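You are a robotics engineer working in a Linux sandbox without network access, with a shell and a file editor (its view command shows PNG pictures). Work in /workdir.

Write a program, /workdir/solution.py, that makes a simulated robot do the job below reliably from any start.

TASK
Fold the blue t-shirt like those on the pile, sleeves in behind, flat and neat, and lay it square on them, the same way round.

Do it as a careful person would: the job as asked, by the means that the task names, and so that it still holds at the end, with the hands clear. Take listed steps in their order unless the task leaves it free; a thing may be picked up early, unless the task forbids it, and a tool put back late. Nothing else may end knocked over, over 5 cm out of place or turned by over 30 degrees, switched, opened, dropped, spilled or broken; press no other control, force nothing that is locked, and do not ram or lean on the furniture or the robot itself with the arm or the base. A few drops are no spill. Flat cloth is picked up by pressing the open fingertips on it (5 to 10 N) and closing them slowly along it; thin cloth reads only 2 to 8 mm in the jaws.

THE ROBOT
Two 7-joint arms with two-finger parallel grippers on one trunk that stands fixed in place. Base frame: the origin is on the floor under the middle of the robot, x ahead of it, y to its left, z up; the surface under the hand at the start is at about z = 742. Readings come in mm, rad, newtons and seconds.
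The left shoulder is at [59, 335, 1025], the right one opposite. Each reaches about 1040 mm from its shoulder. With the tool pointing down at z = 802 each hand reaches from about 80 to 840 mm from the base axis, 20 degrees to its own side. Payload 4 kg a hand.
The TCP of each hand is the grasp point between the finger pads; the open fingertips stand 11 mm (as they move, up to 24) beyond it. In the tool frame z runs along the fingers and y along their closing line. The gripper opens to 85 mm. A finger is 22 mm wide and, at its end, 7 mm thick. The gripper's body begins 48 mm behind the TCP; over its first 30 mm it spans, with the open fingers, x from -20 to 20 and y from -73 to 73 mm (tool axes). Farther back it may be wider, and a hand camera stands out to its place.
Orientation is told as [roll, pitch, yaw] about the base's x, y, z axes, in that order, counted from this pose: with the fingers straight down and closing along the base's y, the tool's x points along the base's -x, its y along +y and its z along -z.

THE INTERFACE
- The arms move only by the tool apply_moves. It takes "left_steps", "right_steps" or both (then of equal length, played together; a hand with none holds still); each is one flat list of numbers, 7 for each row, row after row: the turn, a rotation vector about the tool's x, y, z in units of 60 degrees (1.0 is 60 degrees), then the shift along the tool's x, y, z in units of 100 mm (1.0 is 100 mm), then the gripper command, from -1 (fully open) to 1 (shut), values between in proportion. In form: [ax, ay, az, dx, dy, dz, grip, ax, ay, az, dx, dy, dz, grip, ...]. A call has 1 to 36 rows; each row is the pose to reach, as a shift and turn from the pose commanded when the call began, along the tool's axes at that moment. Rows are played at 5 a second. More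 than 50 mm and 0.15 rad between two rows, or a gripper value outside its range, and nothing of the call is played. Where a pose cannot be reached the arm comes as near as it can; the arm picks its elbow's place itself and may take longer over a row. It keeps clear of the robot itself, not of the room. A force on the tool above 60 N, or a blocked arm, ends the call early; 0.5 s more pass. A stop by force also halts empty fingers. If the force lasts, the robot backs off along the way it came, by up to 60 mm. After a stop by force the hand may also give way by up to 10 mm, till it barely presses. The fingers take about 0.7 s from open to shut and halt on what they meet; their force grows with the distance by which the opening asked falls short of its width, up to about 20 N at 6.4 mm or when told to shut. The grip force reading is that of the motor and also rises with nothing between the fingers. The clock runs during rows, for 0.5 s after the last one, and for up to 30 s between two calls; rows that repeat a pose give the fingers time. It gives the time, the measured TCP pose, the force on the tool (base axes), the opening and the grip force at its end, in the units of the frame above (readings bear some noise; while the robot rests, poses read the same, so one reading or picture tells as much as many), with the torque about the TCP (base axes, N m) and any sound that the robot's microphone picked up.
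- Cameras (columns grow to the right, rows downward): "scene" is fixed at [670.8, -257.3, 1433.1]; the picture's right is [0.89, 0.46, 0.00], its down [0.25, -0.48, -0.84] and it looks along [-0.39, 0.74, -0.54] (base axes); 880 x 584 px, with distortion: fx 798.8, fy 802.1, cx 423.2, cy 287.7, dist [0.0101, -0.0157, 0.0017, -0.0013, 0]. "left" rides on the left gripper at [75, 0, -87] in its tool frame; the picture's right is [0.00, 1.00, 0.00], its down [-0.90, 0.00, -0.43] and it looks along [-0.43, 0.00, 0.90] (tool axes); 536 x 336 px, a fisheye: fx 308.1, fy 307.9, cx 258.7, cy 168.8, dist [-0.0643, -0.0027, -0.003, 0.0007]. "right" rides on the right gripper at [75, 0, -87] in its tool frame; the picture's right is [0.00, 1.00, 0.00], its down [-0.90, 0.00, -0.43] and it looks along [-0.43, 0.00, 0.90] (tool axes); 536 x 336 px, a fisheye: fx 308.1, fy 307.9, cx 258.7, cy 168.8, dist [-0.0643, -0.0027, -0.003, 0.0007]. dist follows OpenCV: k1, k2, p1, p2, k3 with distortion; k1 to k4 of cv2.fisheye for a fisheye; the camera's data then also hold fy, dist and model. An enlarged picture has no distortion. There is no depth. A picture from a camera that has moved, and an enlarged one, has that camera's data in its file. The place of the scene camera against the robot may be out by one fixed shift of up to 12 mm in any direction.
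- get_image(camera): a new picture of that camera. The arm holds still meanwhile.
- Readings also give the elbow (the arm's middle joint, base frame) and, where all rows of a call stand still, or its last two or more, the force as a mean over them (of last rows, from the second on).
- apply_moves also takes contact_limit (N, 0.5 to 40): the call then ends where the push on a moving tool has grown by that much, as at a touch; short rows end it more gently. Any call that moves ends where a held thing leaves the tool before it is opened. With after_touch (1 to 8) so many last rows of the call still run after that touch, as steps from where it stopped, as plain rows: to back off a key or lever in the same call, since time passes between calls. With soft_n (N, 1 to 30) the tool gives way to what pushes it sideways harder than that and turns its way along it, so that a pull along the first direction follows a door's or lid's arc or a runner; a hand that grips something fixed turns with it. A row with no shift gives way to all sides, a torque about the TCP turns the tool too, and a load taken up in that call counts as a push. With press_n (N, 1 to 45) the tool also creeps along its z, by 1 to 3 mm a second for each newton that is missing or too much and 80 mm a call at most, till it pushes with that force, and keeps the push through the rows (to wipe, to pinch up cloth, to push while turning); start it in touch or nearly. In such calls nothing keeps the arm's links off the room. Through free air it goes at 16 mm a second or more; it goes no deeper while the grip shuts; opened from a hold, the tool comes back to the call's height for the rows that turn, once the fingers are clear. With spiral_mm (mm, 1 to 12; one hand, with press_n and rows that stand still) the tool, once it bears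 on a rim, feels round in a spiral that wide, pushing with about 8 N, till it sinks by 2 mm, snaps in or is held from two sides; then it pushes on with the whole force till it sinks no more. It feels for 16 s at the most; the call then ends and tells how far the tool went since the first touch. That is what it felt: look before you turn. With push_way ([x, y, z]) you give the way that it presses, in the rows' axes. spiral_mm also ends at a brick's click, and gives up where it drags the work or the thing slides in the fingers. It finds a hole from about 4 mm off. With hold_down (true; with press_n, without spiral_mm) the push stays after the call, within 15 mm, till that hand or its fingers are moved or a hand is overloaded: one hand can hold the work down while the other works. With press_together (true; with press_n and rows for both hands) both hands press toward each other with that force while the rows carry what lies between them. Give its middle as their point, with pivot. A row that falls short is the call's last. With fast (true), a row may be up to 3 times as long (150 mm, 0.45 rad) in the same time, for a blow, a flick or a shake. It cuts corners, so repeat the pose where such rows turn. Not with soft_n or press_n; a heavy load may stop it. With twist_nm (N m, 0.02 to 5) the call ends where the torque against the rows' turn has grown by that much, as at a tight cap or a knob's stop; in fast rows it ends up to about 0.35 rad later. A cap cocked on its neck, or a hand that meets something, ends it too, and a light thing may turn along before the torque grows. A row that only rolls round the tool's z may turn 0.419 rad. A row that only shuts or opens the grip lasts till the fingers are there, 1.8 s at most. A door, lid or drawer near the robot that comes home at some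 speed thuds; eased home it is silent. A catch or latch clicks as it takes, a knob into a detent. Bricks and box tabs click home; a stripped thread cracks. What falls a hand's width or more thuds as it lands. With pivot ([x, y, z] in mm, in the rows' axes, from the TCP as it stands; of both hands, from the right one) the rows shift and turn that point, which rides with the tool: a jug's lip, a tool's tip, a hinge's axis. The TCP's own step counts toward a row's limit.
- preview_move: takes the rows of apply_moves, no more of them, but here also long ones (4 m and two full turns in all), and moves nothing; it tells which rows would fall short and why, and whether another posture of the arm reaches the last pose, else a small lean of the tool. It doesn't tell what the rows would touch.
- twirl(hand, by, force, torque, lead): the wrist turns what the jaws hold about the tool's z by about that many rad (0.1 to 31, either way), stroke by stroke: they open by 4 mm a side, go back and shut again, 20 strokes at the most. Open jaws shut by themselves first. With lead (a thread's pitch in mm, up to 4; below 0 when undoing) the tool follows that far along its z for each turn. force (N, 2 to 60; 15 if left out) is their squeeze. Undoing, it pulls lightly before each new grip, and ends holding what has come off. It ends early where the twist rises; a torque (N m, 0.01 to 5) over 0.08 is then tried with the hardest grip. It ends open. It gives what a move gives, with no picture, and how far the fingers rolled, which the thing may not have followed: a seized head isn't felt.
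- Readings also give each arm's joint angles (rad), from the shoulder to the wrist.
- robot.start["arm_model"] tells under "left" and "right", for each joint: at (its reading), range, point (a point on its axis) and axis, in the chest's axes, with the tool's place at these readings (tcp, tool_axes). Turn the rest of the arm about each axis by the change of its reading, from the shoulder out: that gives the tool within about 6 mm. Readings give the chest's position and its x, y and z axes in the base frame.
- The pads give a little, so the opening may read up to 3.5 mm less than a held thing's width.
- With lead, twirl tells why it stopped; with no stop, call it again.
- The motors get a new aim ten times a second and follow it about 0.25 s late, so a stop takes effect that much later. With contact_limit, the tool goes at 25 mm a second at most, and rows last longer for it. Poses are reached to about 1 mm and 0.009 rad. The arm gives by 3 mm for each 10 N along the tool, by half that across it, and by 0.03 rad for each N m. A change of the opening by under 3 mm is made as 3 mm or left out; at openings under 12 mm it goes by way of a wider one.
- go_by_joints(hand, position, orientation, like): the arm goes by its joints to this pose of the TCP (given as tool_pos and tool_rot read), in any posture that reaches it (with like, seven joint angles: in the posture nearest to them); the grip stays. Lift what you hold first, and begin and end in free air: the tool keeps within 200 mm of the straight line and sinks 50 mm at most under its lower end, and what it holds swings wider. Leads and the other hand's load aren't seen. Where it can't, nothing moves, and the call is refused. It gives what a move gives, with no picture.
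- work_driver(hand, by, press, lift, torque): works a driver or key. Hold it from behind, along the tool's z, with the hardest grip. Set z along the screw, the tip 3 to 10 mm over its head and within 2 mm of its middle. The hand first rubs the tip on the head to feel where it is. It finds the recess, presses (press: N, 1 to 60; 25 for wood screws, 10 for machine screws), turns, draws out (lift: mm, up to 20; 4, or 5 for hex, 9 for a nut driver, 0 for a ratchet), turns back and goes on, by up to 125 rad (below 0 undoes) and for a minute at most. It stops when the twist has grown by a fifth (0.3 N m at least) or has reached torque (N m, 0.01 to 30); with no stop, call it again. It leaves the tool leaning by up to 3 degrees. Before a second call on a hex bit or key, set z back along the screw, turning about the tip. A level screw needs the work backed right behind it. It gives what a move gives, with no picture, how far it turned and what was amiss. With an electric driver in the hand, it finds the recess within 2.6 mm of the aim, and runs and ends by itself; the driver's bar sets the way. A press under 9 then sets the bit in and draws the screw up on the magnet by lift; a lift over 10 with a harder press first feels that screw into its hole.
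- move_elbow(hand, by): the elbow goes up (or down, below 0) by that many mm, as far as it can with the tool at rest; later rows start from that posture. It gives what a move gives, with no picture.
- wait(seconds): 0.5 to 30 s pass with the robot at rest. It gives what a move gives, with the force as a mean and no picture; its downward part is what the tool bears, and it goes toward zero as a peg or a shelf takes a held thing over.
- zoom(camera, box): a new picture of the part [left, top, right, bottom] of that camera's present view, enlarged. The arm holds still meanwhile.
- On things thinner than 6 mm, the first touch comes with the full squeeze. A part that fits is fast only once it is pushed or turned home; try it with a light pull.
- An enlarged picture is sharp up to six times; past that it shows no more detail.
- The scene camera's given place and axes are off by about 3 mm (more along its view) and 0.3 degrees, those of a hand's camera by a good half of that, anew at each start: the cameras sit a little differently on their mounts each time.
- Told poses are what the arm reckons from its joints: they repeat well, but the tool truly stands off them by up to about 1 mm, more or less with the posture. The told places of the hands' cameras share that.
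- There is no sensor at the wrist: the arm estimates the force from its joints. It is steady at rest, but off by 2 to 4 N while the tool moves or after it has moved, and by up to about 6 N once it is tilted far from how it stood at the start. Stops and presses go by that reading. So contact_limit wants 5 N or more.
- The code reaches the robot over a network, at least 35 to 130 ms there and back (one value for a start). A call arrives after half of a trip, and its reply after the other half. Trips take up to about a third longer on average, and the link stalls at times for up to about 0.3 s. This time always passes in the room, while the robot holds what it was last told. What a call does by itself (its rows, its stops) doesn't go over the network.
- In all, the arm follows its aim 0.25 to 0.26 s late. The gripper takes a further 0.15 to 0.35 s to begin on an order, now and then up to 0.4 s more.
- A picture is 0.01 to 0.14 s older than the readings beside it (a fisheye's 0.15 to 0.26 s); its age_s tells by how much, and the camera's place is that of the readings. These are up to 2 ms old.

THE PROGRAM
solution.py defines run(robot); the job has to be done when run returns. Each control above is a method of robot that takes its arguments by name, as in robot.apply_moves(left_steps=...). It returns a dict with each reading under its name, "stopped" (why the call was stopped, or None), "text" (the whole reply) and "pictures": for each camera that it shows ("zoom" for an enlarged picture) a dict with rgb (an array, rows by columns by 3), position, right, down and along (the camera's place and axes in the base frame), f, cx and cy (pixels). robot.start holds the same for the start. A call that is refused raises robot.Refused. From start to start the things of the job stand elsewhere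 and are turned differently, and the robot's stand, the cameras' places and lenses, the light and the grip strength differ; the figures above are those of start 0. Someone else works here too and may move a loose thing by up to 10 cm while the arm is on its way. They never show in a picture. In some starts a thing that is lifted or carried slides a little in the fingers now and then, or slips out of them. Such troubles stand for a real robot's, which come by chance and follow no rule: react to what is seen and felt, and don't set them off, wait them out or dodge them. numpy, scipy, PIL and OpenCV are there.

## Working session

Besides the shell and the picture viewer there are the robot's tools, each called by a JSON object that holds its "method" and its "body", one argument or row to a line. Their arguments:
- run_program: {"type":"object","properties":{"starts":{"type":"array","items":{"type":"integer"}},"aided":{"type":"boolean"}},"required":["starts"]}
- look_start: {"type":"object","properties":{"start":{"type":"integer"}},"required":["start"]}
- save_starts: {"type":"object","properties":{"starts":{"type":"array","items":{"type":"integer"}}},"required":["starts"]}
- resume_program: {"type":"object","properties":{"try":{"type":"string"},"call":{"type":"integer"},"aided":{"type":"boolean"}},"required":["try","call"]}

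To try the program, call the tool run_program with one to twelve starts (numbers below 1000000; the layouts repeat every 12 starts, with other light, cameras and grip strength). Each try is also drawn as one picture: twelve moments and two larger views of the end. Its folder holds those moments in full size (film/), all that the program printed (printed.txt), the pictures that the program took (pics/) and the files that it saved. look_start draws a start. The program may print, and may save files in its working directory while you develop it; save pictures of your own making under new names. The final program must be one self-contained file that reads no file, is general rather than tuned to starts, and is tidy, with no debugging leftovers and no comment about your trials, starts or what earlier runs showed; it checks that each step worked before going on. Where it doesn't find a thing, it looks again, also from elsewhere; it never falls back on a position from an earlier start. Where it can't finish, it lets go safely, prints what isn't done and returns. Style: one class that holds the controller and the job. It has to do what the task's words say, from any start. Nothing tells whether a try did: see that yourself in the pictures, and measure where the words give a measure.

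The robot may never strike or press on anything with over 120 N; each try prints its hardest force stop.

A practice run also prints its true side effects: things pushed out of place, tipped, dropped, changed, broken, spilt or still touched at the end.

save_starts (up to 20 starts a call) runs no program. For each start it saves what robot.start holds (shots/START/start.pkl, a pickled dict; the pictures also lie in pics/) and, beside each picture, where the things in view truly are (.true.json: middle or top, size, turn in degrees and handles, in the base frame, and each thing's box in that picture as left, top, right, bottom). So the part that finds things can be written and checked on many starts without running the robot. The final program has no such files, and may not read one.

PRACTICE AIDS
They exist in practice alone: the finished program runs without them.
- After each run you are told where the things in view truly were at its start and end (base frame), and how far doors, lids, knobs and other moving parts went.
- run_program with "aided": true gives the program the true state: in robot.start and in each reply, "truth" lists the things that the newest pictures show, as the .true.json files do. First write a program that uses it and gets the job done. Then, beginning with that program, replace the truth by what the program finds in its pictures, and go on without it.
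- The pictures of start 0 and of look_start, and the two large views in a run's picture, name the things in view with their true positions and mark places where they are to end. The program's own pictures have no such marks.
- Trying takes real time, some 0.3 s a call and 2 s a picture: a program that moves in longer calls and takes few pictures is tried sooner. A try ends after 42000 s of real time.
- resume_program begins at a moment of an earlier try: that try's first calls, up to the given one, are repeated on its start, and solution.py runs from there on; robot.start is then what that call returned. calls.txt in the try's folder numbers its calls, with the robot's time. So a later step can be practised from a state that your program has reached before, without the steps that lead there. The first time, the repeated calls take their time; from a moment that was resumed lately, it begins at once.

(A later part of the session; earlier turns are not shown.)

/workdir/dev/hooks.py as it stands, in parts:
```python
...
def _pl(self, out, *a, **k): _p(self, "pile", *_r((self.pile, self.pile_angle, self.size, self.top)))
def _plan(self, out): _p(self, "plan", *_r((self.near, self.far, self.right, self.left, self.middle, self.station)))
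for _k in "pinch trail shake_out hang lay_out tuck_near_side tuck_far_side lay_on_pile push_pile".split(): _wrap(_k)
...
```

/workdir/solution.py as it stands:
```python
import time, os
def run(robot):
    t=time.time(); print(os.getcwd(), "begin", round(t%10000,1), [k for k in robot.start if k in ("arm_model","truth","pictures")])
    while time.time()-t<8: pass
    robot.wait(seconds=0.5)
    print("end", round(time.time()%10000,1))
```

```bash
cd /workdir; cat dev/sim.py; cat dev/cloth.py
```

```text
"""local stand-in for the robot: python3 dev/sim.py START... [k=v]"""
import sys, os, pickle, json, time, runpy, numpy as np, cv2
sys.path.insert(0, '/workdir/dev')
from scipy.spatial.transform import Rotation as Rot
from kin import Arm
from cloth import Cloth, HALF
from cam import project
cv2.setNumThreads(1)
D = np.diag([-1., 1, -1]); HS = ("left", "right"); TZ = 742.
LAY = [(-300,225,530,30,-83,573,462),(-1160,180,437,-744,-100,438,-415),(-650,180,428,-248,-84,411,185),(-250,225,549,146,-110,512,587),(-850,270,626,-512,-110,495,-110),(-250,230,579,155,-91,557,566),(-700,330,556,-334,-88,585,144),(-860,180,518,-572,-72,421,-10),(-650,180,462,-347,-84,454,178),(-1160,280,553,-707,-90,598,-402),(-700,330,631,-270,-91,620,142),(-250,235,564,156,-83,528,592)]
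PILE = np.array([(-136,-175),(136,-175),(136,153),(88,161),(72,175),(0,163),(-72,175),(-88,161),(-136,153)], float)
def ext(w): return 11 + np.sqrt(57.15 ** 2 - (w / 2 - 5) ** 2) - 43.4
def segd(a, b, c, d):
    t = np.linspace(0, 1, 9)[:, None]; return np.linalg.norm((a + t * (b - a))[:, None] - (c + t * (d - c))[None], axis=2).min()
def paint(u, v):
    r = np.hypot(u, v); return np.where(((r < 36) & (r > 11))[..., None], [225, 195, 70], np.where(((abs(u) < 88) & (abs(v + 58) < 11) & (np.sin(u / 3.2) > -.5))[..., None], [200, 200, 210], [50, 95, 138]))
class Sim:
    class Refused(Exception): pass
    def __init__(s, n, slip=0., move=0., pics=1, limit=400., dense=0, flat=0, **kw):
        s.limit = limit; s.rec = 1; s.track = []; s.grasps = []; s.dense = dense
        s.n = n; s.rng = rng = np.random.default_rng(n); s.slip, s.move, s.save = slip, move, pics
        s.d = d = pickle.load(open(f'/workdir/shots/{n % 12}/start.pkl', 'rb')); y0, x0, px, py, yaw, hx, hy = LAY[n % 12]
        s.lo, s.hi = np.array([x0, y0]), np.array([x0 + 750, y0 + 1500]); s.pile = np.array([px, py, np.radians(yaw + 90)]); s.pile0 = s.pile.copy()
        s.c = c = Cloth(**{"KB": float(rng.choice([2000, 4000, 7000])), "KD": 8., **kw}); c.set(TLO=[*s.lo, 0.], THI=[*s.hi, 0.])
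        s.arm = {h: Arm(d["arm_model"][h], np.array(d["chest position"])) for h in HS}
        s.q = {h: np.array(d[h + "_joint angles"]) for h in HS}; s.cmd = {h: s.arm[h].fk(s.q[h])[:2] for h in HS}
        s.p = {h: s.cmd[h][0].copy() for h in HS}; s.R = {h: s.cmd[h][1] for h in HS}; s.w = {h: 85. for h in HS}; s.wc = dict(s.w); s.F = {h: np.zeros(3) for h in HS}; s.Fc = {h: 0. for h in HS}
        s.att = {h: None for h in HS}; s.err = {h: np.zeros(3) for h in HS}; s.t = s.awake = 0.; s.still = 0; s.k = 0; s.warned = {}; s.maxF = 0; s.film = []
        s.camerr = {h: (rng.normal(0, 1.2, 3), Rot.from_rotvec(rng.normal(0, .002, 3)).as_matrix()) for h in HS}
        s.heap(hx, hy)
        if flat: a = rng.choice([-1, 1]) * np.pi / 2 + rng.normal(0, .1); c.X[:, :2] = Rot.from_rotvec([0, 0, a]).apply(np.c_[c.uv[:, 1] - 320, -c.uv[:, 0], c.uv[:, 0] * 0])[:, :2] + [x0 + 370, max(0, py + 560)]; c.X[:, 2] = 2
        s.sync_pile(); s.start = s.read(); s.start["arm_model"] = d["arm_model"]; s.start["pictures"] = {}
        s.fing = {85: cv2.imread('/workdir/runs/006_start7/pics/049_right.png'), 45: cv2.imread('/workdir/runs/006_start19/pics/035_right.png')}
        for k, im in s.fing.items():
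            m = (im.astype(int).sum(2) < 95) & (np.arange(336)[:, None] > 195) & (abs(np.arange(536) - 263) < (np.arange(336)[:, None] - 195) * 1.2 + 135) & (abs(np.arange(536) - 263) > (95 if k == 85 else 40))
            s.fing[k] = cv2.morphologyEx(cv2.morphologyEx(m.astype(np.uint8), cv2.MORPH_OPEN, np.ones((5, 5))), cv2.MORPH_CLOSE, np.ones((15, 15))) > 0
    def heap(s, hx, hy):
        c, rng = s.c, s.rng; f = f'/workdir/sim/heap{s.n % 40}.npy'
        if not os.path.exists(f):
            r = np.random.default_rng(s.n % 40); c.set(TLO=[-3e3, -3e3, 0], THI=[3e3, 3e3, 0]); c.X[:, :2] = c.uv * [r.choice([-1, 1]), 1]; c.X[:, 2] = 2
            for rep in range(2):
                i = [int(r.integers(len(c.uv)))]
                for to, T in (([0, 0, 800], 2.5), ([*r.normal(0, 40, 2), 130], 1.3)):
                    a = c.X[i, :3].copy()
                    for j in range(int(T * 50)): c.advance(i, a + (to - a) * (j + 1) / int(T * 50))
                for j in range(50): c.advance()
            np.save(f, c.X[:, :3]); c.set(TLO=[*s.lo, 0.], THI=[*s.hi, 0.])
        X = np.load(f); X[:, :2] -= (X.min(0) + X.max(0))[:2] / 2; c.X[:, :3] = Rot.from_rotvec([0, 0, rng.uniform(0, 6.3)]).apply(X) + [hx, max(hy, s.pile[1] + 350), 0]; c.V[:] = 0
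    def sync_pile(s, old=None):
        a = s.pile[2]; s.c.set(BC=[*(s.pile if old is None else old)[:2], 0.], BU=[np.cos(a), np.sin(a), 0], BV=[-np.sin(a), np.cos(a), 0], BL=178., BWD=140., BD=[0., 0, 0] if old is None else [*(s.pile - old)[:2] / 32, 0])
    def local(s, P):
        a = s.pile[2]; return (np.asarray(P)[..., :2] - s.pile[:2]) @ np.array([[np.cos(a), -np.sin(a)], [np.sin(a), np.cos(a)]])
    def warn(s, k, *a):
        if s.t - s.warned.get(k, -9) > 5: print(f"!! {s.t:.1f} {k}", *a)
        s.warned[k] = s.t
    def tick(s, goal):
        c = s.c; X = c.X[:, :3] + [0, 0, TZ]; idx, tgt, own = [], [], []; old = s.pile.copy(); near = False
        for h in HS:
            p, R = goal[h]; p = p + s.err[h]; w0 = s.w[h]; w = s.w[h] = w0 + np.clip(s.wc[h] - w0, -2.4, 2.4); s.Fc[h] = 0
            for sg in (-1, 1):
                tip = p + ext(w) * R[:, 2] + sg * (w / 2 + 3) * R[:, 1]; low = tip[2] - 11 * abs(R[2, 0]); l = s.local(tip); pen = np.array([182, 143]) + 5 - abs(l); floor = TZ
                if low < TZ + 40 and pen.min() > 0:
                    if pen.min() < 12 and low < TZ + 33:
                        k = np.argmin(pen); n = np.zeros(2); n[k] = -np.sign(l[k]); m = (l[0] * n[1] - l[1] * n[0]); f = pen[k] / (1 + m * m / 130 ** 2); a = s.pile[2]
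                        s.pile = s.pile + [*(np.array([[np.cos(a), -np.sin(a)], [np.sin(a), np.cos(a)]]) @ n * f), m * f / 130 ** 2]
                    else: floor = TZ + 40
                elif pen.min() > 0: floor = TZ + 40
                if low < floor + 30 and (tip[:2] > s.lo).all() and (tip[:2] < s.hi).all():
                    floor += min(6, .5 * (np.abs(X[:, :2] - tip[:2]).max(1) < 11).sum()) * (s.att[h] is None); s.Fc[h] = max(s.Fc[h], (floor - low) / .3)
            s.maxF = max(s.maxF, s.Fc[h]); p = p + [0, 0, s.Fc[h] * .3]; s.p[h], s.R[h] = p, R; tip = p + ext(w) * R[:, 2]
            if w < w0 and s.att[h] is None and w0 > 8 and s.wc[h] < 8:
                L = (X - tip) @ R; m = (abs(L[:, 0]) < 14) & (abs(L[:, 1]) < w0 / 2 + 4) & (L[:, 2] < 12) & (L[:, 2] > -40)
                if s.Fc[h] < .5: m &= L[:, 2] < -5
                i = np.flatnonzero(m)[:60]
                if len(i): s.att[h] = (i, L[i], w0, c.uv[i].mean(0)); s.note(h, i)
                else: s.att[h] = (i, L[i], w0, None)
            if s.att[h] is not None and len(s.att[h][0]) and tip[2] > 900 and s.rng.random() < s.slip / 50:
                print(f"!! {s.t:.1f} slip", h); s.att[h] = (np.zeros(0, int), np.zeros((0, 3)), 0, None); s.lost = h
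            if s.att[h] is not None and w > w0 and w > 9: s.att[h] = None; s.calm = 20; s.still = 0
            if s.att[h] is not None and len(s.att[h][0]):
                i, L, wa, _ = s.att[h]; f = min(1, max(w, 5) / wa); M = L.copy(); M[:, 1] *= f; M[:, 2] = np.minimum(L[:, 2], -2) - (1 - f) * np.maximum(0, abs(L[:, 1]).max() - abs(L[:, 1]))
                idx += list(i); T = tip + M @ R.T - [0, 0, TZ]; T[:, 2] = np.maximum(T[:, 2], 2); tgt += list(T); own += [h] * len(i)
        if (old != s.pile).any(): near = (abs(s.local(X)) < [195, 155]).all(1).any()
        s.sync_pile(old); tgt = np.array(tgt).reshape(-1, 3)
        if near or len(idx) and abs(tgt - c.X[idx, :3]).max() > .02: s.still = 0
        if s.still < 25:
            s.calm = getattr(s, 'calm', 0) - 1; c.set(DRAG=120. if s.calm > 0 else .8)
            f = c.advance(idx, tgt); s.awake += .02; s.still = s.still + 1 if np.percentile(abs(c.V[:, :3]), 99) < 25 else 0
            for h in HS: s.F[h] = .7 * s.F[h] + .3 * 1.5 * f[np.array(own) == h].sum(0) if h in own else np.zeros(3)
            if c.X[:, 2].min() < -730: s.warn("floor")
        s.t += .02; s.n_t = getattr(s, 'n_t', 0) + 1
        if s.rec and s.n_t % 10 == 0: s.track.append((s.t, c.X[:, :3].astype(np.float16), [s.p[h] + ext(s.w[h]) * s.R[h][:, 2] - [0, 0, TZ] for h in HS], [s.w[h] for h in HS], s.pile.copy()))
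        if s.t > s.limit: raise TimeoutError
    def note(s, h, i):
        U = s.c.uv[i]; out = []
        while len(U):
            m = np.linalg.norm(U - U[0], axis=1) < 60; u = U[m].mean(0); U = U[~m]; d = np.linalg.norm(s.c.uv[s.c.key[:4]] - u, axis=1)
            out.append(["h-", "h+", "s+", "s-"][np.argmin(d)] if d.min() < 45 else "%d,%d" % tuple(u))
        s.grasps.append(h[0] + ":" + "&".join(out)); print(f"{s.t:.0f} grasp", s.grasps[-1])
    def frames(s, h, q):
        p, R, P, A = s.arm[h].fk(q); w = p - 310 * R[:, 2]; sh = np.array([60, 330 * (1 if h == "left" else -1), 1025.]); el = P[3] + A[3] * ((w - P[3]) @ A[3])
        return [(sh, el, 50), (el, w, 45), (w, p - 130 * R[:, 2], 45), (p + R @ [0, -40, -70], p + R @ [0, 40, -70], 30), (p + R @ [0, 0, -100], p + R @ [80, 0, -95], 25), (p - 50 * R[:, 2], p + 10 * R[:, 2], 22)]
    def check(s):
        A, B = (s.frames(h, s.q[h]) for h in HS); d = min((segd(*a[:2], *b[:2]) - a[2] - b[2], i, j) for i, a in enumerate(A) for j, b in enumerate(B))
        if d[0] < 25: s.warn("arms close", np.round(d), [np.round(s.p[h]) for h in HS])
        for h, C in zip(HS, (A, B)):
            if min(min(a[2], b[2]) - r for a, b, r in C[1:5]) < TZ + 3: s.warn("arm low", h, np.round(s.p[h]))
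            if s.p[h][0] > s.hi[0] - 10: s.warn("wall", h)
    def read(s, stopped=None):
        r = {"stopped": stopped, "time": round(s.t, 2), "text": "", "chest position": s.d["chest position"], "chest axes": s.d["chest axes"]}
        for h in HS:
            held = s.att[h] is not None and len(s.att[h][0]); n = 1 + (held and np.ptp(s.c.uv[s.att[h][0]], axis=0).max() > 70)
            r.update({h + "_tool_pos": list(s.p[h]), h + "_tool_rot": list(Rot.from_matrix(s.R[h] @ D).as_euler("xyz")), h + "_width": round(max(s.w[h], 2.6 * n if held else 0), 1), h + "_finger_force": 20. * (s.w[h] < 3),
                      h + "_wrist_force": list(s.F[h] + [0, 0, s.Fc[h]] + s.rng.normal(0, .8, 3)), h + "_joint angles": list(s.q[h])})
        return r
    def follow(s, h, p, R):
        g = s.q[h].copy(); g[2] *= .9; q, n = s.arm[h].ik(p, R, g, margin=0.0)
        if n > .01: s.warn("unreach", h, np.round(p), round(n, 3), np.round(q, 2))
        elif abs(q - s.q[h]).max() > .8: s.warn("jump", h, np.round(p), np.round(s.q[h], 2), np.round(q, 2))
        return q, n
    def apply_moves(s, left_steps=None, right_steps=None, fast=False, contact_limit=None):
        rows = {h: np.array(r).reshape(-1, 7) for h, r in zip(HS, (left_steps, right_steps)) if r is not None}; n = len(next(iter(rows.values()))); base = dict(s.cmd); stop = None; extra = {}; s.lost = None
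        for h, r in rows.items():
            assert len(r) == n <= 36 and abs(r[:, 6]).max() <= 1
            assert np.linalg.norm(np.diff(np.vstack([[0, 0, 0], r[:, 3:6]]), axis=0), axis=1).max() <= (1.5 if fast else .5)
            Q = Rot.from_rotvec(np.vstack([[0, 0, 0], r[:, :3]]) * np.pi / 3); assert (Q[:-1].inv() * Q[1:]).magnitude().max() <= (.45 if fast else .15)
            s.err[h] = s.err[h] * 0
        F0 = dict(s.Fc)
        for k in range(n):
            prev = dict(s.cmd); T = .2; wc = {}
            for h, r in rows.items():
                p, R = base[h]; p, R = p + R @ r[k, 3:6] * 100, R @ Rot.from_rotvec(r[k, :3] * np.pi / 3).as_matrix(); q, e = s.follow(h, p, R)
                if e > .02: extra[h + " hand out of reach, approached as far as the arm can"] = "row"; p, R = s.arm[h].fk(q)[:2]
                T = max(T, abs(q - s.q[h]).max() / .9); s.q[h] = q; s.cmd[h] = (p, R); wc[h] = (1 - r[k, 6]) * 42.5; d = np.linalg.norm(p - prev[h][0])
                if contact_limit: T = max(T, d / 25)
                if d < 1.2 and abs(wc[h] - s.wc[h]) > 1: T = max(T, 1.2)
                s.wc[h] = wc[h]
            m = int(round(T / .02)); rv = {h: Rot.from_matrix(prev[h][1].T @ s.cmd[h][1]).as_rotvec() for h in HS}
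            RR = {h: prev[h][1] @ Rot.from_rotvec(np.outer(np.arange(1, m + 1) / m, rv[h])).as_matrix() for h in HS}
            for j in range(m):
                g = {h: (prev[h][0] + (s.cmd[h][0] - prev[h][0]) * (j + 1) / m, RR[h][j]) for h in HS}; s.smooth(g)
                if max(s.Fc.values()) > 60 or contact_limit and max(s.Fc[h] - F0[h] for h in rows) > contact_limit: stop = "force" if max(s.Fc.values()) > 60 else "contact"
                if s.lost: stop = "held thing left the tool"
                if stop: s.cmd = dict(s.flt) if stop != "held thing left the tool" else g; break
            if k % 2 == 0 or k == n - 1: s.check()
            if stop or extra: break
        for j in range(30): s.smooth(s.cmd)
        if stop == "force": s.warn("FORCE STOP", [np.round(s.p[h]) for h in HS])
        s.snap(); return {**s.read(stop), **extra}
    def smooth(s, g):
        if not hasattr(s, "flt"): s.flt = dict(g)
        s.flt = {h: (s.flt[h][0] + .2 * (g[h][0] - s.flt[h][0]), g[h][1]) for h in HS}; s.tick(s.flt)
    def go_by_joints(s, hand, position, orientation, like=None):
        p, R = np.array(position), Rot.from_euler("xyz", orientation).as_matrix() @ D; q, n = s.arm[hand].ik(p, R, like)
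        if n > .01: print("!! refused jump", hand, position); raise s.Refused("unreachable")
        s.t += 2 + abs(q - s.q[hand]).max() * 2; s.q[hand] = q; s.cmd[hand] = (p, R); s.flt = dict(s.cmd); s.smooth(s.cmd); s.check(); return s.read()
    def wait(s, seconds):
        for j in range(int(seconds * 50)): s.smooth(s.cmd)
        return s.read()
    def geometry(s):
        c = s.c; X = c.X[:, :3] + [0, 0, TZ]; T = c.tri; n = np.cross(X[T[:, 1]] - X[T[:, 0]], X[T[:, 2]] - X[T[:, 0]]); vn = np.zeros_like(X)
        for k in range(3): np.add.at(vn, T[:, k], n)
        vn /= np.linalg.norm(vn, axis=1)[:, None] + 1e-9; A = np.zeros((len(T), 3, 4)); A[..., 0] = (.4 + .65 * abs(vn @ [-.3, .3, .9]))[T]; A[..., 1:3] = (c.uv - [0, 450])[T]
        a = s.pile[2]; P = s.pile[:2] + PILE[:, ::-1] @ np.array([[np.cos(a), np.sin(a)], [-np.sin(a), np.cos(a)]]); tr, at = [], []
        for i in range(len(P)):
            for f0, f1 in ((0, .25), (.25, .5), (.5, .75), (.75, 1)):
                u, v = (P[i] + f * (P[i - 1] - P[i]) for f in (f0, f1)); m = s.pile[:2]; um, vm = (u + m) / 2, (v + m) / 2
                for t in ((u, v, um), (v, vm, um), (um, vm, m)): tr.append([[*x, 781] for x in t]); at.append([[.97, s.local(x)[1], s.local(x)[0] + 15, 1] for x in t])
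                tr += [[[*u, 781], [*v, 781], [*u, 744]], [[*v, 744], [*v, 781], [*u, 744]]]; at += [[[.35, 0, 0, 0]] * 3] * 2
        return X[T], n, A, np.array(tr), np.array(at, float)
    def shade(s, o): return o[..., :1] * np.where(o[..., 3:] > .5, paint(o[..., 1], o[..., 2]), [50, 95, 138])
< truncated lines 172-178 >
...       for _ in range(12): t = r / (1 + t ** 2 * (k[0] + t ** 2 * (k[1] + t ** 2 * (k[2] + t ** 2 * k[3]))))
            s.rays = np.stack([u / r * np.sin(t), v / r * np.sin(t), np.cos(t)], -1).astype(np.float32)
        d = s.rays @ np.array([true["right"], true["down"], true["along"]], np.float32); C = true["position"]; t = (TZ - C[2]) / np.minimum(d[..., 2], -1e-4); x, y = C[0] + t * d[..., 0], C[1] + t * d[..., 1]
        im = np.full((336, 536, 3), 120, np.float32); inx = x > s.lo[0]; im[inx & (y > s.lo[1]) & (y < s.hi[1])] = (200, 180, 150); im[inx & (y < s.lo[1] - 50)] = (95, 115, 150); im[inx & (y > s.hi[1] + 50)] = (50, 48, 48); im[x > s.hi[0]] = (110, 50, 35)
        W, n, A, tr, at = s.geometry(); A[..., 3] = (np.einsum("ij,ij->i", n, C - W[:, 0]) > 0)[:, None]; W = np.r_[W, tr]; A = np.r_[A, at]
        uv = project(true, W); ok = (uv > -5000).all((1, 2)); o, z = s.c.draw(np.concatenate([uv, np.linalg.norm(W - C, axis=2)[..., None]], 2)[ok], A[ok]); m = z < 1e8; im[m] = s.shade(o[m])
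        for k, (a, b, r) in enumerate(s.frames(HS[h == "left"], s.q[HS[h == "left"]])):
            for P in a + np.linspace(0, 1, 14)[:, None] * (b - a):
                u = project(true, P)
                if u[0] > -5000: cv2.circle(im, (int(u[0]), int(u[1])), int(300 * r / np.linalg.norm(P - C)), (190, 180, 180) if k < 3 else (12, 10, 10), -1)
        im[s.fing[85 if s.w[h] > 65 else 45]] = (10, 7, 7); im = cv2.GaussianBlur(im, (0, 0), .8) + s.rng.standard_normal(im.shape, np.float32) * 3
        pic["rgb"] = np.clip(im, 0, 255).astype(np.uint8); s.k += 1
        if s.save > 1: cv2.imwrite(f"{s.k:03d}_{h}.png", pic["rgb"][..., ::-1])
        if s.move and s.k == 2 and s.rng.random() < s.move:
            dxy = s.rng.normal(0, 40, 2)
            if s.rng.random() < .5: s.c.X[:, :2] += [dxy[0], abs(dxy[1])]
            else: s.pile[:2] += [dxy[0], -abs(dxy[1])]; s.pile0 = s.pile.copy()
        s.snap(True); return {**s.read(), "pictures": {h: pic}}
    def snap(s, force=False):
        if not s.save or not (force or s.dense) or s.film and s.film[-1][0] > s.awake - (.5 if force else 2.5): return
        W, n, A, tr, at = s.geometry(); A[..., 3] = (n[:, 2] > 0)[:, None]; back = A[..., 3] < .5; W = np.r_[W, tr]; A[..., 0] *= np.where(back, 1.25, 1); A = np.r_[A, at]; yc = s.lo[1] + 750 + np.clip(-(s.lo[1] + 750), -150, 150)
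        f = lambda W: np.stack([180 - (W[..., 1] - yc) / 4, 200 - (W[..., 0] - s.lo[0]) / 4 - (W[..., 2] - TZ) / 16, -W[..., 2]], -1)
        o, z = s.c.draw(f(W), A); im = np.where((z < 1e8)[..., None], s.shade(o), [200, 180, 150])[:212, :360].clip(0, 255).astype(np.uint8)[..., ::-1].copy()
        cv2.rectangle(im, *(tuple(f(np.array([*p, TZ]))[:2].astype(int).tolist()) for p in (s.lo, s.hi)), (0, 0, 0))
        for h, col in zip(HS, ((0, 0, 255), (0, 160, 0))): cv2.circle(im, tuple(f(s.p[h])[:2].astype(int).tolist()), 4, col, -1 if s.w[h] < 9 else 1)
        cv2.putText(im, f"{s.t:.0f}", (2, 26), 0, .5, (0, 0, 0)); s.film.append((s.awake, im))
    def verdict(s):
        c = s.c; L = s.local(c.X[:, :2]); lo, hi = L.min(0), L.max(0); neck = L[c.key[4]]; T = c.tri; X = c.X[:, :3]; chest = np.linalg.norm(c.uv[T].mean(1) - [0, 450], axis=1) < 110
        up = np.cross(X[T[:, 1]] - X[T[:, 0]], X[T[:, 2]] - X[T[:, 0]])[chest, 2]; dp = s.pile - s.pile0; e = np.r_[-186 - lo[0], hi[0] - 186, -143 - lo[1], hi[1] - 143]
        ok = e.max() < 15 and e.min() > -25 and (up > 0).mean() > .95 and abs(neck[1]) < 25 and neck[0] > 130 and np.hypot(*dp[:2]) < 50
        return f"RESULT {s.n} {'OK' if ok else 'bad'} t={s.t:.0f} awake={s.awake:.0f} over(near,far,right,left)={np.round(e).astype(int).tolist()} neck={np.round(neck).astype(int).tolist()} up={(up > 0).mean():.2f} top={X[:, 2].max():.0f} pile={np.hypot(*dp[:2]):.0f}/{np.degrees(dp[2]):.0f} maxF={s.maxF:.0f} KB={c.get('KB')[0]:.0f}"
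if __name__ == "__main__":
    import traceback
    kw = dict((a.split("=")[0], a.split("=")[1]) for a in sys.argv[1:] if "=" in a); prog = kw.pop("prog", "/workdir/solution.py"); kw = {k: float(v) for k, v in kw.items()}; out = sys.stdout
    for n in [int(a) for a in sys.argv[1:] if "=" not in a]:
        d = f"/workdir/sim/{n}"; os.system(f"rm -rf {d}; mkdir -p {d}"); os.chdir(d); sys.stdout = open("out.txt", "w", buffering=1); t = time.time(); s = Sim(n, **kw)
        try: runpy.run_path(prog)["run"](s)
        except (TimeoutError, SystemExit): pass
        except Exception: print("!! " + traceback.format_exc())
        s.snap(True); v = s.verdict(); print(v); sys.stdout = out; print(v, f"wall={time.time() - t:.0f}", "warn:", sorted(s.warned), "EXC" if "Traceback" in open("out.txt").read() else "", " ".join(s.grasps) if os.environ.get("G") else "", flush=True)
        pickle.dump((s.track, s.c.tri, s.c.uv, s.lo, s.hi), open('track.pkl', 'wb')); ims = [f[1] for f in s.film]; np.save('film.npy', ims)
        for k in range(0, len(ims), 30):
            part = ims[k:k + 30]; part += [part[0] * 0] * (-len(part) % 5); cv2.imwrite(f"film{k // 30}.png", np.vstack([np.hstack(part[i:i + 5]) for i in range(0, len(part), 5)]))
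import numpy as np, cv2
from scipy.spatial import Delaunay
from jit import Jit
SRC = '''
def broad():
    for i in range(N):
        q = X[i] * 0.04 + 200.0
        k = (int(q.x) * 7919 + int(q.y) * 613 + int(q.z) * 37) & 16383
        CELL[i] = k
        HEAD[k] = -1
    for i in range(N):
        k = CELL[i]
        NEXT[i] = HEAD[k]
        HEAD[k] = i
    NP = 0
    for t in range(NT):
        a = T[t * 3]; b = T[t * 3 + 1]; c = T[t * 3 + 2]
        xa = X[a]; xb = X[b]; xc = X[c]; m = (xa + xb + xc) * 0.33333; vm = (V[a] + V[b] + V[c]) * 0.33333; um = (U[a] + U[b] + U[c]) * 0.33333
        n = cross(xb - xa, xc - xa); n = n / sqrt(dot(n, n) + 1e-6)
        lo = (min(min(xa, xb), xc) - H - 4.0) * 0.04 + 200.0; hi = (max(max(xa, xb), xc) + H + 4.0) * 0.04 + 201.0
        START[t] = NP
        if dot(hi - lo, hi - lo) < 80.0:
          for ix in range(int(lo.x), int(hi.x)):
            for iy in range(int(lo.y), int(hi.y)):
                for iz in range(int(lo.z), int(hi.z)):
                    k = (ix * 7919 + iy * 613 + iz * 37) & 16383
                    i = HEAD[k]
                    while i >= 0:
                        d = U[i] - um
                        if dot(d, d) > EXCL:
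                            d = X[i] - m; dv = V[i] - vm; mar = H + 0.7 + sqrt(dot(dv, dv)) * TB
                            if dot(d, d) < (RT[t] + mar * 0.7) * (RT[t] + mar * 0.7) and abs(dot(d, n)) < mar and NP < 60000:
                                PAIR[NP] = i; NP += 1
                        i = NEXT[i]
    START[NT] = NP
    for i in range(N):
        HEAD[CELL[i]] = -1
def collide():
    for t in range(NT):
        if START[t + 1] > START[t]:
            a = T[t * 3]; b = T[t * 3 + 1]; c = T[t * 3 + 2]
            xa = X[a]; e1 = X[b] - xa; e2 = X[c] - xa; n = cross(e1, e2); r = 1.0 / (dot(n, n) + 1.0)
            g1 = cross(e2, n) * r; g2 = cross(n, e1) * r
            for k in range(START[t], START[t + 1]):
                i = PAIR[k]; d = X[i] - xa
                wb = max(dot(d, g1), 0.0); wc = max(dot(d, g2), 0.0); r = 1.0 / max(wb + wc, 1.0); wb = wb * r; wc = wc * r
                d = d - e1 * wb - e2 * wc; l = dot(d, d)
                if l < H * H:
                    wa = 1.0 - wb - wc; l = sqrt(l) + 1e-4; d = d / l; pen = min((H - l) * KC, 0.25)
                    dv = X[i] - P[i] - (X[a] - P[a]) * wa - (X[b] - P[b]) * wb - (X[c] - P[c]) * wc
                    vn = dot(dv, d); dv = dv - d * vn; pen = max(pen - vn * 0.3, 0.0)
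                    d = (d * pen - dv * min(0.7, MUC * pen / (sqrt(dot(dv, dv)) + 1e-6))) / (1.0 + wa * wa + wb * wb + wc * wc)
                    X[i] += d; X[a] -= d * wa; X[b] -= d * wb; X[c] -= d * wc
def step():
    for it in range(NS):
        if (it & 3) == 0:
            for i in range(N):
                F[i] = G - V[i] * DRAG
            for k in range(NB):
                a = B[k * 4]; b = B[k * 4 + 1]; c = B[k * 4 + 2]; i = B[k * 4 + 3]; q = BW[k]
                wa = q.x; wb = q.y; wc = q.z; r = q.w; xa = X[a]; vm = V[a]
                d = ((X[b] - xa) * wb + (X[c] - xa) * wc + (X[i] - xa) * r) * KB + ((V[b] - vm) * wb + (V[c] - vm) * wc + (V[i] - vm) * r) * KD
                F[a] -= d * wa; F[b] -= d * wb; F[c] -= d * wc; F[i] -= d * r
        if (it & 15) == 0:
            broad()
        for i in range(N):
            q = X[i]; P[i] = q; X[i] = q + (V[i] + F[i] * DT) * DT
        for k in range(NE):
            a = E[k * 2]; b = E[k * 2 + 1]; xa = X[a]; xb = X[b]; d = xb - xa
            r = 0.5 - 0.5 * EL[k] / sqrt(dot(d, d) + 1e-6)
            d = d * max(r * KS, r * KCOMP)
            X[a] = xa + d; X[b] = xb - d
        collide()
        for k in range(NA):
            i = AI[k]; q = AP[k] + AV[k] * (it + 1); d = q - X[i]; AF[k] += d; X[i] = q
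        for i in range(N):
            q = X[i]; pen = H * 0.4 - q.z
            if pen > 0.0 and pen < 40.0 and q.x > TLO.x and q.y > TLO.y and q.x < THI.x and q.y < THI.y:
                n = EZ; l = pen
                if q.x - TLO.x < l:
                    l = q.x - TLO.x; n = EX * -1.0
                if q.y - TLO.y < l:
                    l = q.y - TLO.y; n = EY * -1.0
                if THI.y - q.y < l:
                    l = THI.y - q.y; n = EY
                if THI.x - q.x < l:
                    l = THI.x - q.x; n = EX
                l = min(l, 0.6); dv = q - P[i]; dv = dv - n * dot(dv, n)
                q = q + n * l - dv * min(1.0, MUT * l / (sqrt(dot(dv, dv)) + 1e-7))
            pen += BH
            if pen > 0.0:
                d = q - BC; wa = dot(d, BU); wb = dot(d, BV); wc = BL - abs(wa); r = BWD - abs(wb)
                if wc > 0.0 and r > 0.0:
                    n = EZ
                    if wc < pen:
                        pen = wc; n = BU * (wa / abs(wa))
                    if r < pen:
                        pen = r; n = BV * (wb / abs(wb))
                    pen = min(pen, 0.5); dv = q - P[i] - BD; dv = dv - n * dot(dv, n)
                    q = q + n * pen - dv * min(1.0, MUC * pen / (sqrt(dot(dv, dv)) + 1e-7))
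            if q.z < -740.0:
                q = P[i]
            X[i] = q; V[i] = (q - P[i]) * IDT
        BC += BD
def raster():
    for t in range(RN):
        xa = RP[t * 3]; e1 = RP[t * 3 + 1] - xa; e2 = RP[t * 3 + 2] - xa
        r = e1.x * e2.y - e1.y * e2.x
        lo = max(xa + min(min(e1, e2), 0.0), 0.0); hi = min(xa + max(max(e1, e2), 0.0) + 1.0, SIZE)
        if abs(r) > 1e-6:
            for iy in range(int(lo.y), int(hi.y)):
                for ix in range(int(lo.x), int(hi.x)):
                    wa = ix - xa.x; l = iy - xa.y; wb = (wa * e2.y - l * e2.x) / r; wc = (e1.x * l - e1.y * wa) / r
                    if wb > -0.001 and wc > -0.001 and wb + wc < 1.001:
                        l = (xa + e1 * wb + e2 * wc).z; k = iy * 536 + ix
                        if l < ZB[k]:
                            ZB[k] = l; RO[k] = RA[t * 3] * (1.0 - wb - wc) + RA[t * 3 + 1] * wb + RA[t * 3 + 2] * wc
'''
HALF = [(0, 0), (230, 0), (230, 372), (290, 385), (357, 536), (230, 595), (85, 640), (45, 622), (0, 618)]
def mesh(sp=18.0):
    out = np.array(HALF + [(-x, y) for x, y in HALF[-2:0:-1]], float); pts = []
    for a, b in zip(out, np.roll(out, -1, 0)):
        n = max(1, round(np.linalg.norm(b - a) / sp)); pts += [a + (b - a) * i / n for i in range(n)]
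    c = out.astype(np.float32); rng = np.random.default_rng(0); nb = len(pts)
    for j in range(1, 50):
        for i in range(-25, 26):
            p = ((i + j % 2 / 2) * sp, j * sp * .866)
            if cv2.pointPolygonTest(c, p, True) > .55 * sp: pts.append(np.array(p) + rng.normal(0, .8, 2))
    U = np.array(pts)
    for it in range(3):
        T = Delaunay(U).simplices; T = T[[cv2.pointPolygonTest(c, tuple(U[t].mean(0)), True) > 1 for t in T]]
        if it < 2:
            S = np.zeros_like(U); n = np.zeros(len(U))
            for k in range(3): np.add.at(S, T[:, k], U[T].sum(1) - U[T[:, k]]); np.add.at(n, T[:, k], 2)
            U[nb:] = .6 * U[nb:] + .4 * (S / n[:, None])[nb:]
    return U, T[np.argsort(U[T].mean(1) @ [1, 40])]
class Cloth(Jit):
    def __init__(s, sp=18.0, KB=12000., KD=12., MUC=.8, MUT=.7, H=5., KCOMP=.03, DRAG=.6):
        super().__init__(1 << 24); U, T = mesh(sp); s.uv, s.tri = U, T; N = len(U); ed = {}
        for t in T:
            for k in range(3): ed.setdefault(tuple(sorted((t[k], t[(k + 1) % 3]))), []).append(t[(k + 2) % 3])
        def colour(L):
            groups = []
            for e in L:
                for g, used in groups:
                    if not used & set(e): g.append(e); used |= set(e); break
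                else: groups.append(([e], set(e)))
            return np.array([e for g, _ in groups for e in g])
        E = colour(list(ed)); B = colour([(*e, *o) for e, o in ed.items() if len(o) == 2])
        W = np.array([np.linalg.svd(np.c_[U[b], np.ones(4)].T)[2][-1] for b in B])
        for k in "XPVFU": s.array(k, "v", N)
        for k, kind, n in (("CELL", "i", N), ("NEXT", "i", N), ("HEAD", "i", 16384), ("T", "i", T.size), ("START", "i", len(T) + 1), ("PAIR", "i", 60001), ("RT", "f", len(T)), ("B", "i", B.size), ("BW", "v", len(B)), ("E", "i", E.size), ("EL", "f", len(E)),
                           ("AI", "i", 200), ("AP", "v", 200), ("AV", "v", 200), ("AF", "v", 200), ("RP", "v", 15000), ("RA", "v", 15000), ("RO", "v", 536 * 336), ("ZB", "f", 536 * 336)): s.array(k, kind, n)
        s.HEAD[:] = -1; s.U[:, :2] = U; s.T[:] = T.ravel(); s.B[:] = B.ravel(); s.BW[:] = W; s.E[:] = E.ravel(); s.EL[:] = np.linalg.norm(U[E[:, 0]] - U[E[:, 1]], axis=1)
        s.RT[:] = np.linalg.norm(U[T] - U[T].mean(1)[:, None], axis=2).max(1); s.dt = dt = 1 / 1600
        s.set(N=N, NT=len(T), NB=len(B), NE=len(E), NA=0, NS=32, RN=0, DT=dt, IDT=1 / dt, H=H, TB=16 * dt, EXCL=(.95 * sp) ** 2, KC=.15, KS=1., KCOMP=KCOMP, KB=KB, KD=KD, MUC=MUC, MUT=MUT, DRAG=DRAG, G=[0, 0, -9810.],
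              XY=[1., 1, 0], EZ=[0, 0, 1.], EX=[1., 0, 0], EY=[0, 1., 0], TLO=[0., -2000, 0], THI=[2000., 2000, 0], BH=40., BC=[5000., 0, 0], BU=[1., 0, 0], BV=[0, 1., 0], BL=188., BWD=145., BD=[0., 0, 0], SIZE=[536., 336, 0])
        s.compile(SRC)
        s.key = [int(np.argmin(np.linalg.norm(U - p, axis=1))) for p in ((-230, 0), (230, 0), (357, 536), (-357, 536), (0, 620))]
    def advance(s, idx=(), target=None):
        """20 ms; idx vertices go to target (z from the table)"""
        n = len(idx); s.set(NA=n)
        if n: s.AI[:n] = idx; s.AP[:n] = s.X[idx]; s.AV[:n, :3] = (target - s.X[idx, :3]) / 32; s.AF[:n] = 0
        s.step()
        return -s.AF[:n, :3] / 32 / s.dt ** 2 * .16e-3 / len(s.uv)
    def draw(s, tris, attrs):
        n = len(tris); s.RP[:3 * n, :3] = tris.reshape(-1, 3); s.RA[:3 * n] = attrs.reshape(-1, 4); s.set(RN=n); s.ZB[:] = 1e9; s.RO[:] = 0; s.raster()
        return s.RO.reshape(336, 536, 4), s.ZB.reshape(336, 536)
```

```bash
cd /workdir; sed -i 's/def _plan(self, out):/def _plan(self, out, *a):/' dev/hooks.py; time G=1 ./loc "7 8 3 9 2 6" limit=260
```

```text
RESULT 7 bad t=167 awake=66 over(near,far,right,left)=[-462, 383, -329, 660] neck=[534, 713] up=0.79 top=56 pile=0/0 maxF=17 KB=7000 wall=29 warn: ['arms close', 'unreach']  l:-140,490&-135,530 l:h+ r:s- l:s+ l:s- r:h-
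RESULT 3 bad t=29 awake=1 over(near,far,right,left)=[-45, -54, -725, 706] neck=[-52, 771] up=0.52 top=108 pile=274/20 maxF=0 KB=7000 wall=3 warn: [] EXC 
RESULT 9 bad t=18 awake=1 over(near,far,right,left)=[-103, -5, -361, 333] neck=[90, 452] up=0.41 top=79 pile=0/0 maxF=0 KB=4000 wall=3 warn: [] EXC 
RESULT 8 bad t=211 awake=123 over(near,far,right,left)=[6, 6, 23, 4] neck=[178, -20] up=1.00 top=100 pile=0/0 maxF=16 KB=7000 wall=45 warn: ['arms close']  l:-93,620 l:h- l:109,620 l:h- r:s+ l:s- l:s- r:h- l:-155,612 r:-175,23 l:118,619 r:98,15 l:-223,282&-103,272 r:54,269&179,270
RESULT 2 bad t=236 awake=138 over(near,far,right,left)=[1, 13, 1, 25] neck=[186, 12] up=1.00 top=110 pile=0/0 maxF=16 KB=7000 wall=48 warn: ['arms close']  l:-101,622 l:h+ l:s- l:h+ r:s- l:s+ l:h- r:s- l:h+ r:s+ l:167,12 r:155,612 l:-108,15 r:-118,619 l:-198,270&-71,270 r:225,276&99,275
RESULT 6 bad t=260 awake=180 over(near,far,right,left)=[25, 162, -278, 611] neck=[94, 701] up=1.00 top=43 pile=0/0 maxF=31 KB=4000 wall=67 warn: []  l:-224,114 l:263,569 l:-167,12&-134,15 l:s+ r:-218,224 l:h+ l:-221,234&-203,194 l:s+ l:s-&-196,40 l:s+&s+ r:-219,103&h- l:-99,615 l:s+&s+ r:h+ l:-306,555 r:-212,52&-207,109
real	1m53.582s
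user	3m12.060s
sys	0m3.043s
```

```bash
cd /workdir; for s in 3 9; do echo "== $s"; tail -12 sim/$s/out.txt; tail -12 sim/$s/log.txt; done; echo == 7; cat sim/7/out.txt; grep -v "mv" sim/7/log.txt | tail -40
```

```text
== 3
    ~~~~~~~~~~~~~~~~^^^^^^
  File "/tmp/prog2839.py", line 790, in g
    try: out = f(self, *a, **k)
               ~^^^^^^^^^^^^^^^
  File "/tmp/prog2839.py", line 440, in locate_pile
    self.fit_pile(cloth, [(*(self.pile + s), self.pile_angle) for s in shifts])
    ~~~~~~~~~~~~~^^^^^^^^^^^^^^^^^^^^^^^^^^^^^^^^^^^^^^^^^^^^^^^^^^^^^^^^^^^^^^
  File "/tmp/prog2839.py", line 401, in fit_pile
    raise Trouble("the pile is not in view")
<run_path>.Trouble: the pile is not in view

RESULT 3 bad t=29 awake=1 over(near,far,right,left)=[-45, -54, -725, 706] neck=[-52, 771] up=0.52 top=108 pile=274/20 maxF=0 KB=7000
[1 t=17.0]   mv l[570, 237, 1310, 0, 21, 0, 85] F1,-1 w85.0  
[1 t=17.0] pile [551, 149] -20.12 [350, 275] 777.0
[2 t=17.0] pile [551, 148] -20.32 [348, 270] 782.0
[2 t=17.0] plan 222.5 975.0 -252.5 1030.0 347.91 [[551, -132], 0.0]
[2 t=17.0] > push_pile [551, -132] 0.0
[2 t=19.6]   mv l[551, 344, 797, 90, 0, -12, 85] F-1,-0 w85.0 r[561, -450, 1330, 0, 31, 0, 85] F-1,0 w85.0  
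[2 t=22.0]   mv l[551, 344, 752, 90, 0, -12, 85] F-0,0 w85.0  
[2 t=25.6]   mv l[551, 37, 752, 90, 0, -12, 85] F1,0 w85.0  
[2 t=26.8]   mv l[551, 37, 932, 90, 0, -12, 85] F1,-1 w85.0  
[2 t=29.2]   mv l[571, -132, 1310, 0, 21, 0, 85] F-0,0 w85.0  
[2 t=29.2] TROUBLE in locate_pile the pile is not in view
[2 t=29.2] TROUBLE in push_pile the pile is not in view
== 9
    ~~~~~~~~~~~~~~~~~^^
  File "/tmp/prog2839.py", line 756, in run
    self.plan_room(shape)
    ~~~~~~~~~~~~~~^^^^^^^
  File "/tmp/prog2839.py", line 790, in g
    try: out = f(self, *a, **k)
               ~^^^^^^^^^^^^^^^
  File "/tmp/prog2839.py", line 500, in plan_room
    raise Trouble("there is no room to spread the shirt")
<run_path>.Trouble: there is no room to spread the shirt

RESULT 9 bad t=18 awake=1 over(near,far,right,left)=[-103, -5, -361, 333] neck=[90, 452] up=0.41 top=79 pile=0/0 maxF=0 KB=4000
[0 t=13.7] pile [551, -703] -0.0 [350, 275] 777.0
[1 t=13.7] see 1 area 43 ring 0
[1 t=14.9]   mv l[528, 400, 1270, 0, 17, 0, 85] F-1,1 w85.0  
[1 t=17.1]   mv r[571, -793, 1310, 0, 21, 0, 85] F1,1 w85.0  
[1 t=18.3]   mv r[571, -613, 1310, 0, 21, 0, 85] F-0,-1 w85.0  
[1 t=18.3] pile [551, -706] 0.0 [350, 275] 777.0
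[2 t=18.3] pile [551, -705] 0.0 [350, 272] 779.0
[2 t=18.3] TROUBLE in plan_room there is no room to spread the shirt
== 7
24 grasp l:-140,490&-135,530
40 grasp l:h+
53 grasp r:s-
75 grasp l:s+
!! 97.6 arms close [21.  2.  0.] [array([ 194., -279.,  849.]), array([ 701., -178.,  848.])]
100 grasp l:s-
100 grasp r:h-
!! 107.4 unreach left [ 770.  318. 1472.] 0.011 [-0.29  0.53 -1.06  0.51  0.88  1.12  3.05]
a move with the shirt in hand was cut short
a pinch came up empty
!! 126.3 unreach left [ 725.  333. 1407.] 0.142 [-0.46  0.68 -1.82  0.72  1.53  1.47  3.05]
a pinch came up empty
!! 139.6 unreach left [ 702.  319. 1360.] 0.162 [-0.48  0.73 -1.93  0.84  1.58  1.6   3.05]
!! 150.4 unreach left [ 704.  319. 1329.] 0.01 [-0.55  0.63 -1.62  0.9   1.23  1.42  3.05]
a pinch came up empty
a pinch came up empty
!! 166.0 unreach left [ 669.  306. 1293.] 0.158 [-0.49  0.81 -2.03  0.98  1.59  1.76  3.05]
RESULT 7 bad t=167 awake=66 over(near,far,right,left)=[-462, 383, -329, 660] neck=[534, 713] up=0.79 top=56 pile=0/0 maxF=17 KB=7000
[6 t=32.6] see 3 area 79 ring 0
[7 t=34.8] > pinch {'l': [475, -84, 742, -125, 0, 0]}
[8 t=42.0] > trail left
[10 t=48.2] see 4 area 97 ring 0
[10 t=48.2] > pinch {'r': [460, -237, 742, 97, 0, 0]}
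[11 t=54.8] > hang 600
[13 t=62.2] > lay_out 790.94 500 260
[16 t=71.8] see 5 area 185 ring 0
[16 t=71.8] > pinch {'l': [697, 155, 742, 21, 0, 0]}
[17 t=77.0] > hang 720
[18 t=83.5] > lay_out 731.4 560.0 200
[20 t=94.9] see 6 area 269 ring 3256
[20 t=94.9] fit [722, 36] 179.43 0.83
[20 t=94.9] > pinch {'l': [186, -300, 745, -86, 1, -19], 'r': [705, -178, 742, 134, 0, 0]}
[21 t=102.2] > hang 720
[23 t=111.4] TROUBLE in hang a move with the shirt in hand was cut short
[25 t=114.1] see 7 area 45 ring 1062
[25 t=114.1] fit [1265, 387] -127.0 0.17
[25 t=114.1] > shake_out mask
[25 t=114.1] > pinch {'l': [664, 163, 742, -16, 0, 0]}
[25 t=124.7] TROUBLE in pinch a pinch came up empty
[25 t=124.7] TROUBLE in shake_out a pinch came up empty
[26 t=127.4] see 8 area 54 ring 1075
[26 t=127.4] fit [245, 24] -7.39 0.16
[26 t=127.4] > shake_out mask
[26 t=127.4] > pinch {'l': [661, 214, 742, -25, 0, 0]}
[26 t=138.0] TROUBLE in pinch a pinch came up empty
[26 t=138.0] TROUBLE in shake_out a pinch came up empty
[27 t=140.6] see 9 area 79 ring 1000
[27 t=140.6] fit [1290, 237] -152.78 0.27
[27 t=140.6] > shake_out mask
[27 t=140.6] > pinch {'l': [749, 307, 742, -80, 0, 0]}
[27 t=151.2] TROUBLE in pinch a pinch came up empty
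[27 t=151.2] TROUBLE in shake_out a pinch came up empty
[28 t=153.8] see 10 area 93 ring 1075
[28 t=153.8] fit [837, 360] -67.52 0.29
[28 t=153.8] > shake_out mask
[28 t=153.8] > pinch {'l': [676, 297, 742, -72, 0, 0]}
[28 t=164.4] TROUBLE in pinch a pinch came up empty
[28 t=164.4] TROUBLE in shake_out a pinch came up empty
```

```bash
cd /workdir; ./loc "3" limit=40 pics=2 >/dev/null; ls sim/3; cat dev/strip.py dev/tv.py; cat sim/6/out.txt; grep -v " mv" sim/6/log.txt | cut -c1-150
```

```text
001_left.png
002_right.png
003_left.png
004_right.png
005_left.png
006_left.png
007_left.png
film.npy
film0.png
log.txt
out.txt
top_01.png
track.pkl
import sys,numpy as np,cv2
lo,n=int(sys.argv[1]),int(sys.argv[2]); rows=[]; W=min(300,1800//n); H=W*212//280
for s in sys.argv[3:]:
    f=np.load(f'/workdir/sim/{s}/film.npy'); f=f[min(lo,len(f)-1):][:n]; ims=[]
    for i in f:
        im=cv2.resize(i[:,40:320],(W,H),interpolation=cv2.INTER_AREA); im[:16,:30]=i[13:29,:30]; ims.append(im)
    cv2.putText(ims[0],s,(3,H-5),0,.6,(0,0,255),2); ims+=[ims[0]*0]*(n-len(ims)); rows.append(np.hstack(ims))
cv2.imwrite('/workdir/v/a.png',np.vstack(rows))
"""tv.py START T0 T1 N : top + side views of a local run -> v/a.png"""
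import sys,pickle,numpy as np,cv2
tr,T,uv,lo,hi=pickle.load(open(f'/workdir/sim/{sys.argv[1]}/track.pkl','rb')); t0,t1,n=map(float,sys.argv[2:5]); ts=np.array([r[0] for r in tr]); cols=[]
yc=np.mean(tr[np.argmin(abs(ts-t1))][1][:,1].astype(float))
for t in np.linspace(t0,t1,int(n)):
    t,X,H,W,pile=tr[np.argmin(abs(ts-t))]; X=X.astype(float); N=np.cross(X[T[:,1]]-X[T[:,0]],X[T[:,2]]-X[T[:,0]]); N/=np.linalg.norm(N,axis=1)[:,None]+1e-9; ims=[]
    for f,k,sg in ((lambda P:np.stack([150-(P[...,1]-yc)/3.6,290-P[...,0]/3.6],-1),2,1),(lambda P:np.stack([P[...,0]/3.6,215-P[...,2]/3.6],-1),1,-1)):
        im=np.full((270 if k==2 else 225,300,3),225,np.uint8); Q=f(X)
        cv2.rectangle(im,*(tuple(f(np.array([*p,0])).astype(int).tolist()) for p in (lo,hi)),(0,0,0))
        for i in np.argsort(sg*X[T,k].mean(1)):
            b=.45+.55*abs(N[i]@[-.3,-.4,.86]); cv2.fillConvexPoly(im,(Q[T[i]]*8).astype(np.int32),tuple(float(b*c) for c in ((200,110,50) if N[i,k]*sg>0 else (120,200,120))),8,3)
        for h,w,c in zip(H,W,((0,0,255),(0,120,0))): cv2.circle(im,tuple(f(h).astype(int).tolist()),4,c,-1 if w<9 else 1)
        ims.append(im)
    cv2.putText(ims[0],f"{t:.1f}",(2,14),0,.5,(0,0,0)); cols.append(np.vstack(ims))
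cols+=[cols[0]*0]*(-len(cols)%6); cv2.imwrite('/workdir/v/a.png',np.vstack([np.hstack(cols[i:i+6]) for i in range(0,len(cols),6)]))
23 grasp l:-224,114
37 grasp l:263,569
51 grasp l:-167,12&-134,15
65 grasp l:s+
76 grasp r:-218,224
97 grasp l:h+
121 grasp l:-221,234&-203,194
136 grasp l:s+
150 grasp l:s-&-196,40
163 grasp l:s+&s+
175 grasp r:-219,103&h-
197 grasp l:-99,615
221 grasp l:s+&s+
221 grasp r:h+
242 grasp l:-306,555
242 grasp r:-212,52&-207,109
RESULT 6 bad t=260 awake=180 over(near,far,right,left)=[25, 162, -278, 611] neck=[94, 701] up=1.00 top=43 pile=0/0 maxF=31 KB=4000
[0 t=15.0] pile [554, -334] 1.83 [350, 275] 777.0
[0 t=15.0] see 1 area 54 ring 0
[1 t=18.6] pile [554, -332] 1.7 [350, 275] 777.0
[2 t=18.6] pile [555, -333] 1.85 [351, 273] 776.0
[2 t=18.6] plan 325.0 1080.0 -710.0 795.0 153.97 [[555, -333], 1.85]
[2 t=19.8] see 2 area 53 ring 0
[3 t=19.8] fit [950, 549] -154.19 0.16
[3 t=19.8] > shake_out mask
[3 t=19.8] > pinch {'l': [440, 182, 742, -13, 0, 0]}
[4 t=25.2] > trail left
[6 t=32.2] see 3 area 77 ring 0
[7 t=34.2] > pinch {'l': [559, -80, 742, -110, 0, 0]}
[8 t=39.7] > trail left
[10 t=45.7] see 4 area 41 ring 0
[11 t=47.8] > pinch {'l': [569, -75, 742, -108, 0, 0]}
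[12 t=53.2] > trail left
[14 t=59.2] see 5 area 89 ring 0
[15 t=61.3] > pinch {'l': [573, -109, 742, -93, 0, 0]}
[16 t=66.8] > trail left
[18 t=72.7] see 6 area 95 ring 0
[18 t=72.7] > pinch {'r': [530, -79, 742, 89, 0, 0]}
[19 t=78.2] > hang 600
[21 t=85.1] > lay_out 712.51 500 365.0
[23 t=93.8] see 7 area 127 ring 0
[23 t=93.8] > pinch {'l': [675, 120, 742, 18, 0, 0]}
[24 t=98.8] > hang 720
[26 t=106.0] > lay_out 530.03 690.0 340.0
[30 t=116.6] see 8 area 204 ring 0
[30 t=116.6] fit [187, 196] -26.79 0.62
[30 t=116.6] > shake_out mask
[30 t=116.6] > pinch {'l': [332, -72, 742, 9, 0, 0]}
[31 t=123.3] > trail left
[34 t=129.9] see 9 area 66 ring 0
[35 t=132.0] > pinch {'l': [525, 15, 742, -90, 0, 0]}
[36 t=138.2] > trail left
[38 t=144.7] see 10 area 58 ring 0
[39 t=146.8] > pinch {'l': [576, -114, 742, -95, 0, 0]}
[40 t=152.3] > trail left
[42 t=158.3] see 11 area 83 ring 0
[43 t=160.3] > pinch {'l': [581, 7, 742, -84, 0, 0]}
[44 t=165.6] > trail left
[46 t=171.7] see 12 area 40 ring 0
[46 t=171.7] > pinch {'r': [584, -47, 742, 80, 0, 0]}
[48 t=177.1] > hang 600
[51 t=185.8] > lay_out 725.51 500 365.0
[54 t=194.5] see 13 area 132 ring 0
[54 t=194.5] > pinch {'l': [604, 193, 742, 7, 0, 0]}
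[55 t=199.6] > hang 720
[56 t=206.8] > lay_out 551.14 690.0 340.0
[58 t=217.0] see 14 area 230 ring 0
[59 t=217.0] fit [546, -175] 104.67 0.71
[59 t=217.0] > pinch {'l': [723, 373, 742, 30, 0, 0], 'r': [748, -100, 742, -7, 3, 0]}
[60 t=223.0] > hang 720
[61 t=229.0] > lay_out 555.69 690.0 340.0
[63 t=238.9] see 15 area 269 ring 0
[63 t=238.9] fit [514, -169] 79.33 0.82
[63 t=238.9] > pinch {'l': [918, 309, 747, 0, 27, 0], 'r': [735, -68, 742, -21, 3, -1]}
[63 t=244.4] > hang 720
[65 t=251.3] > lay_out 523.7 685.8 340.0
```

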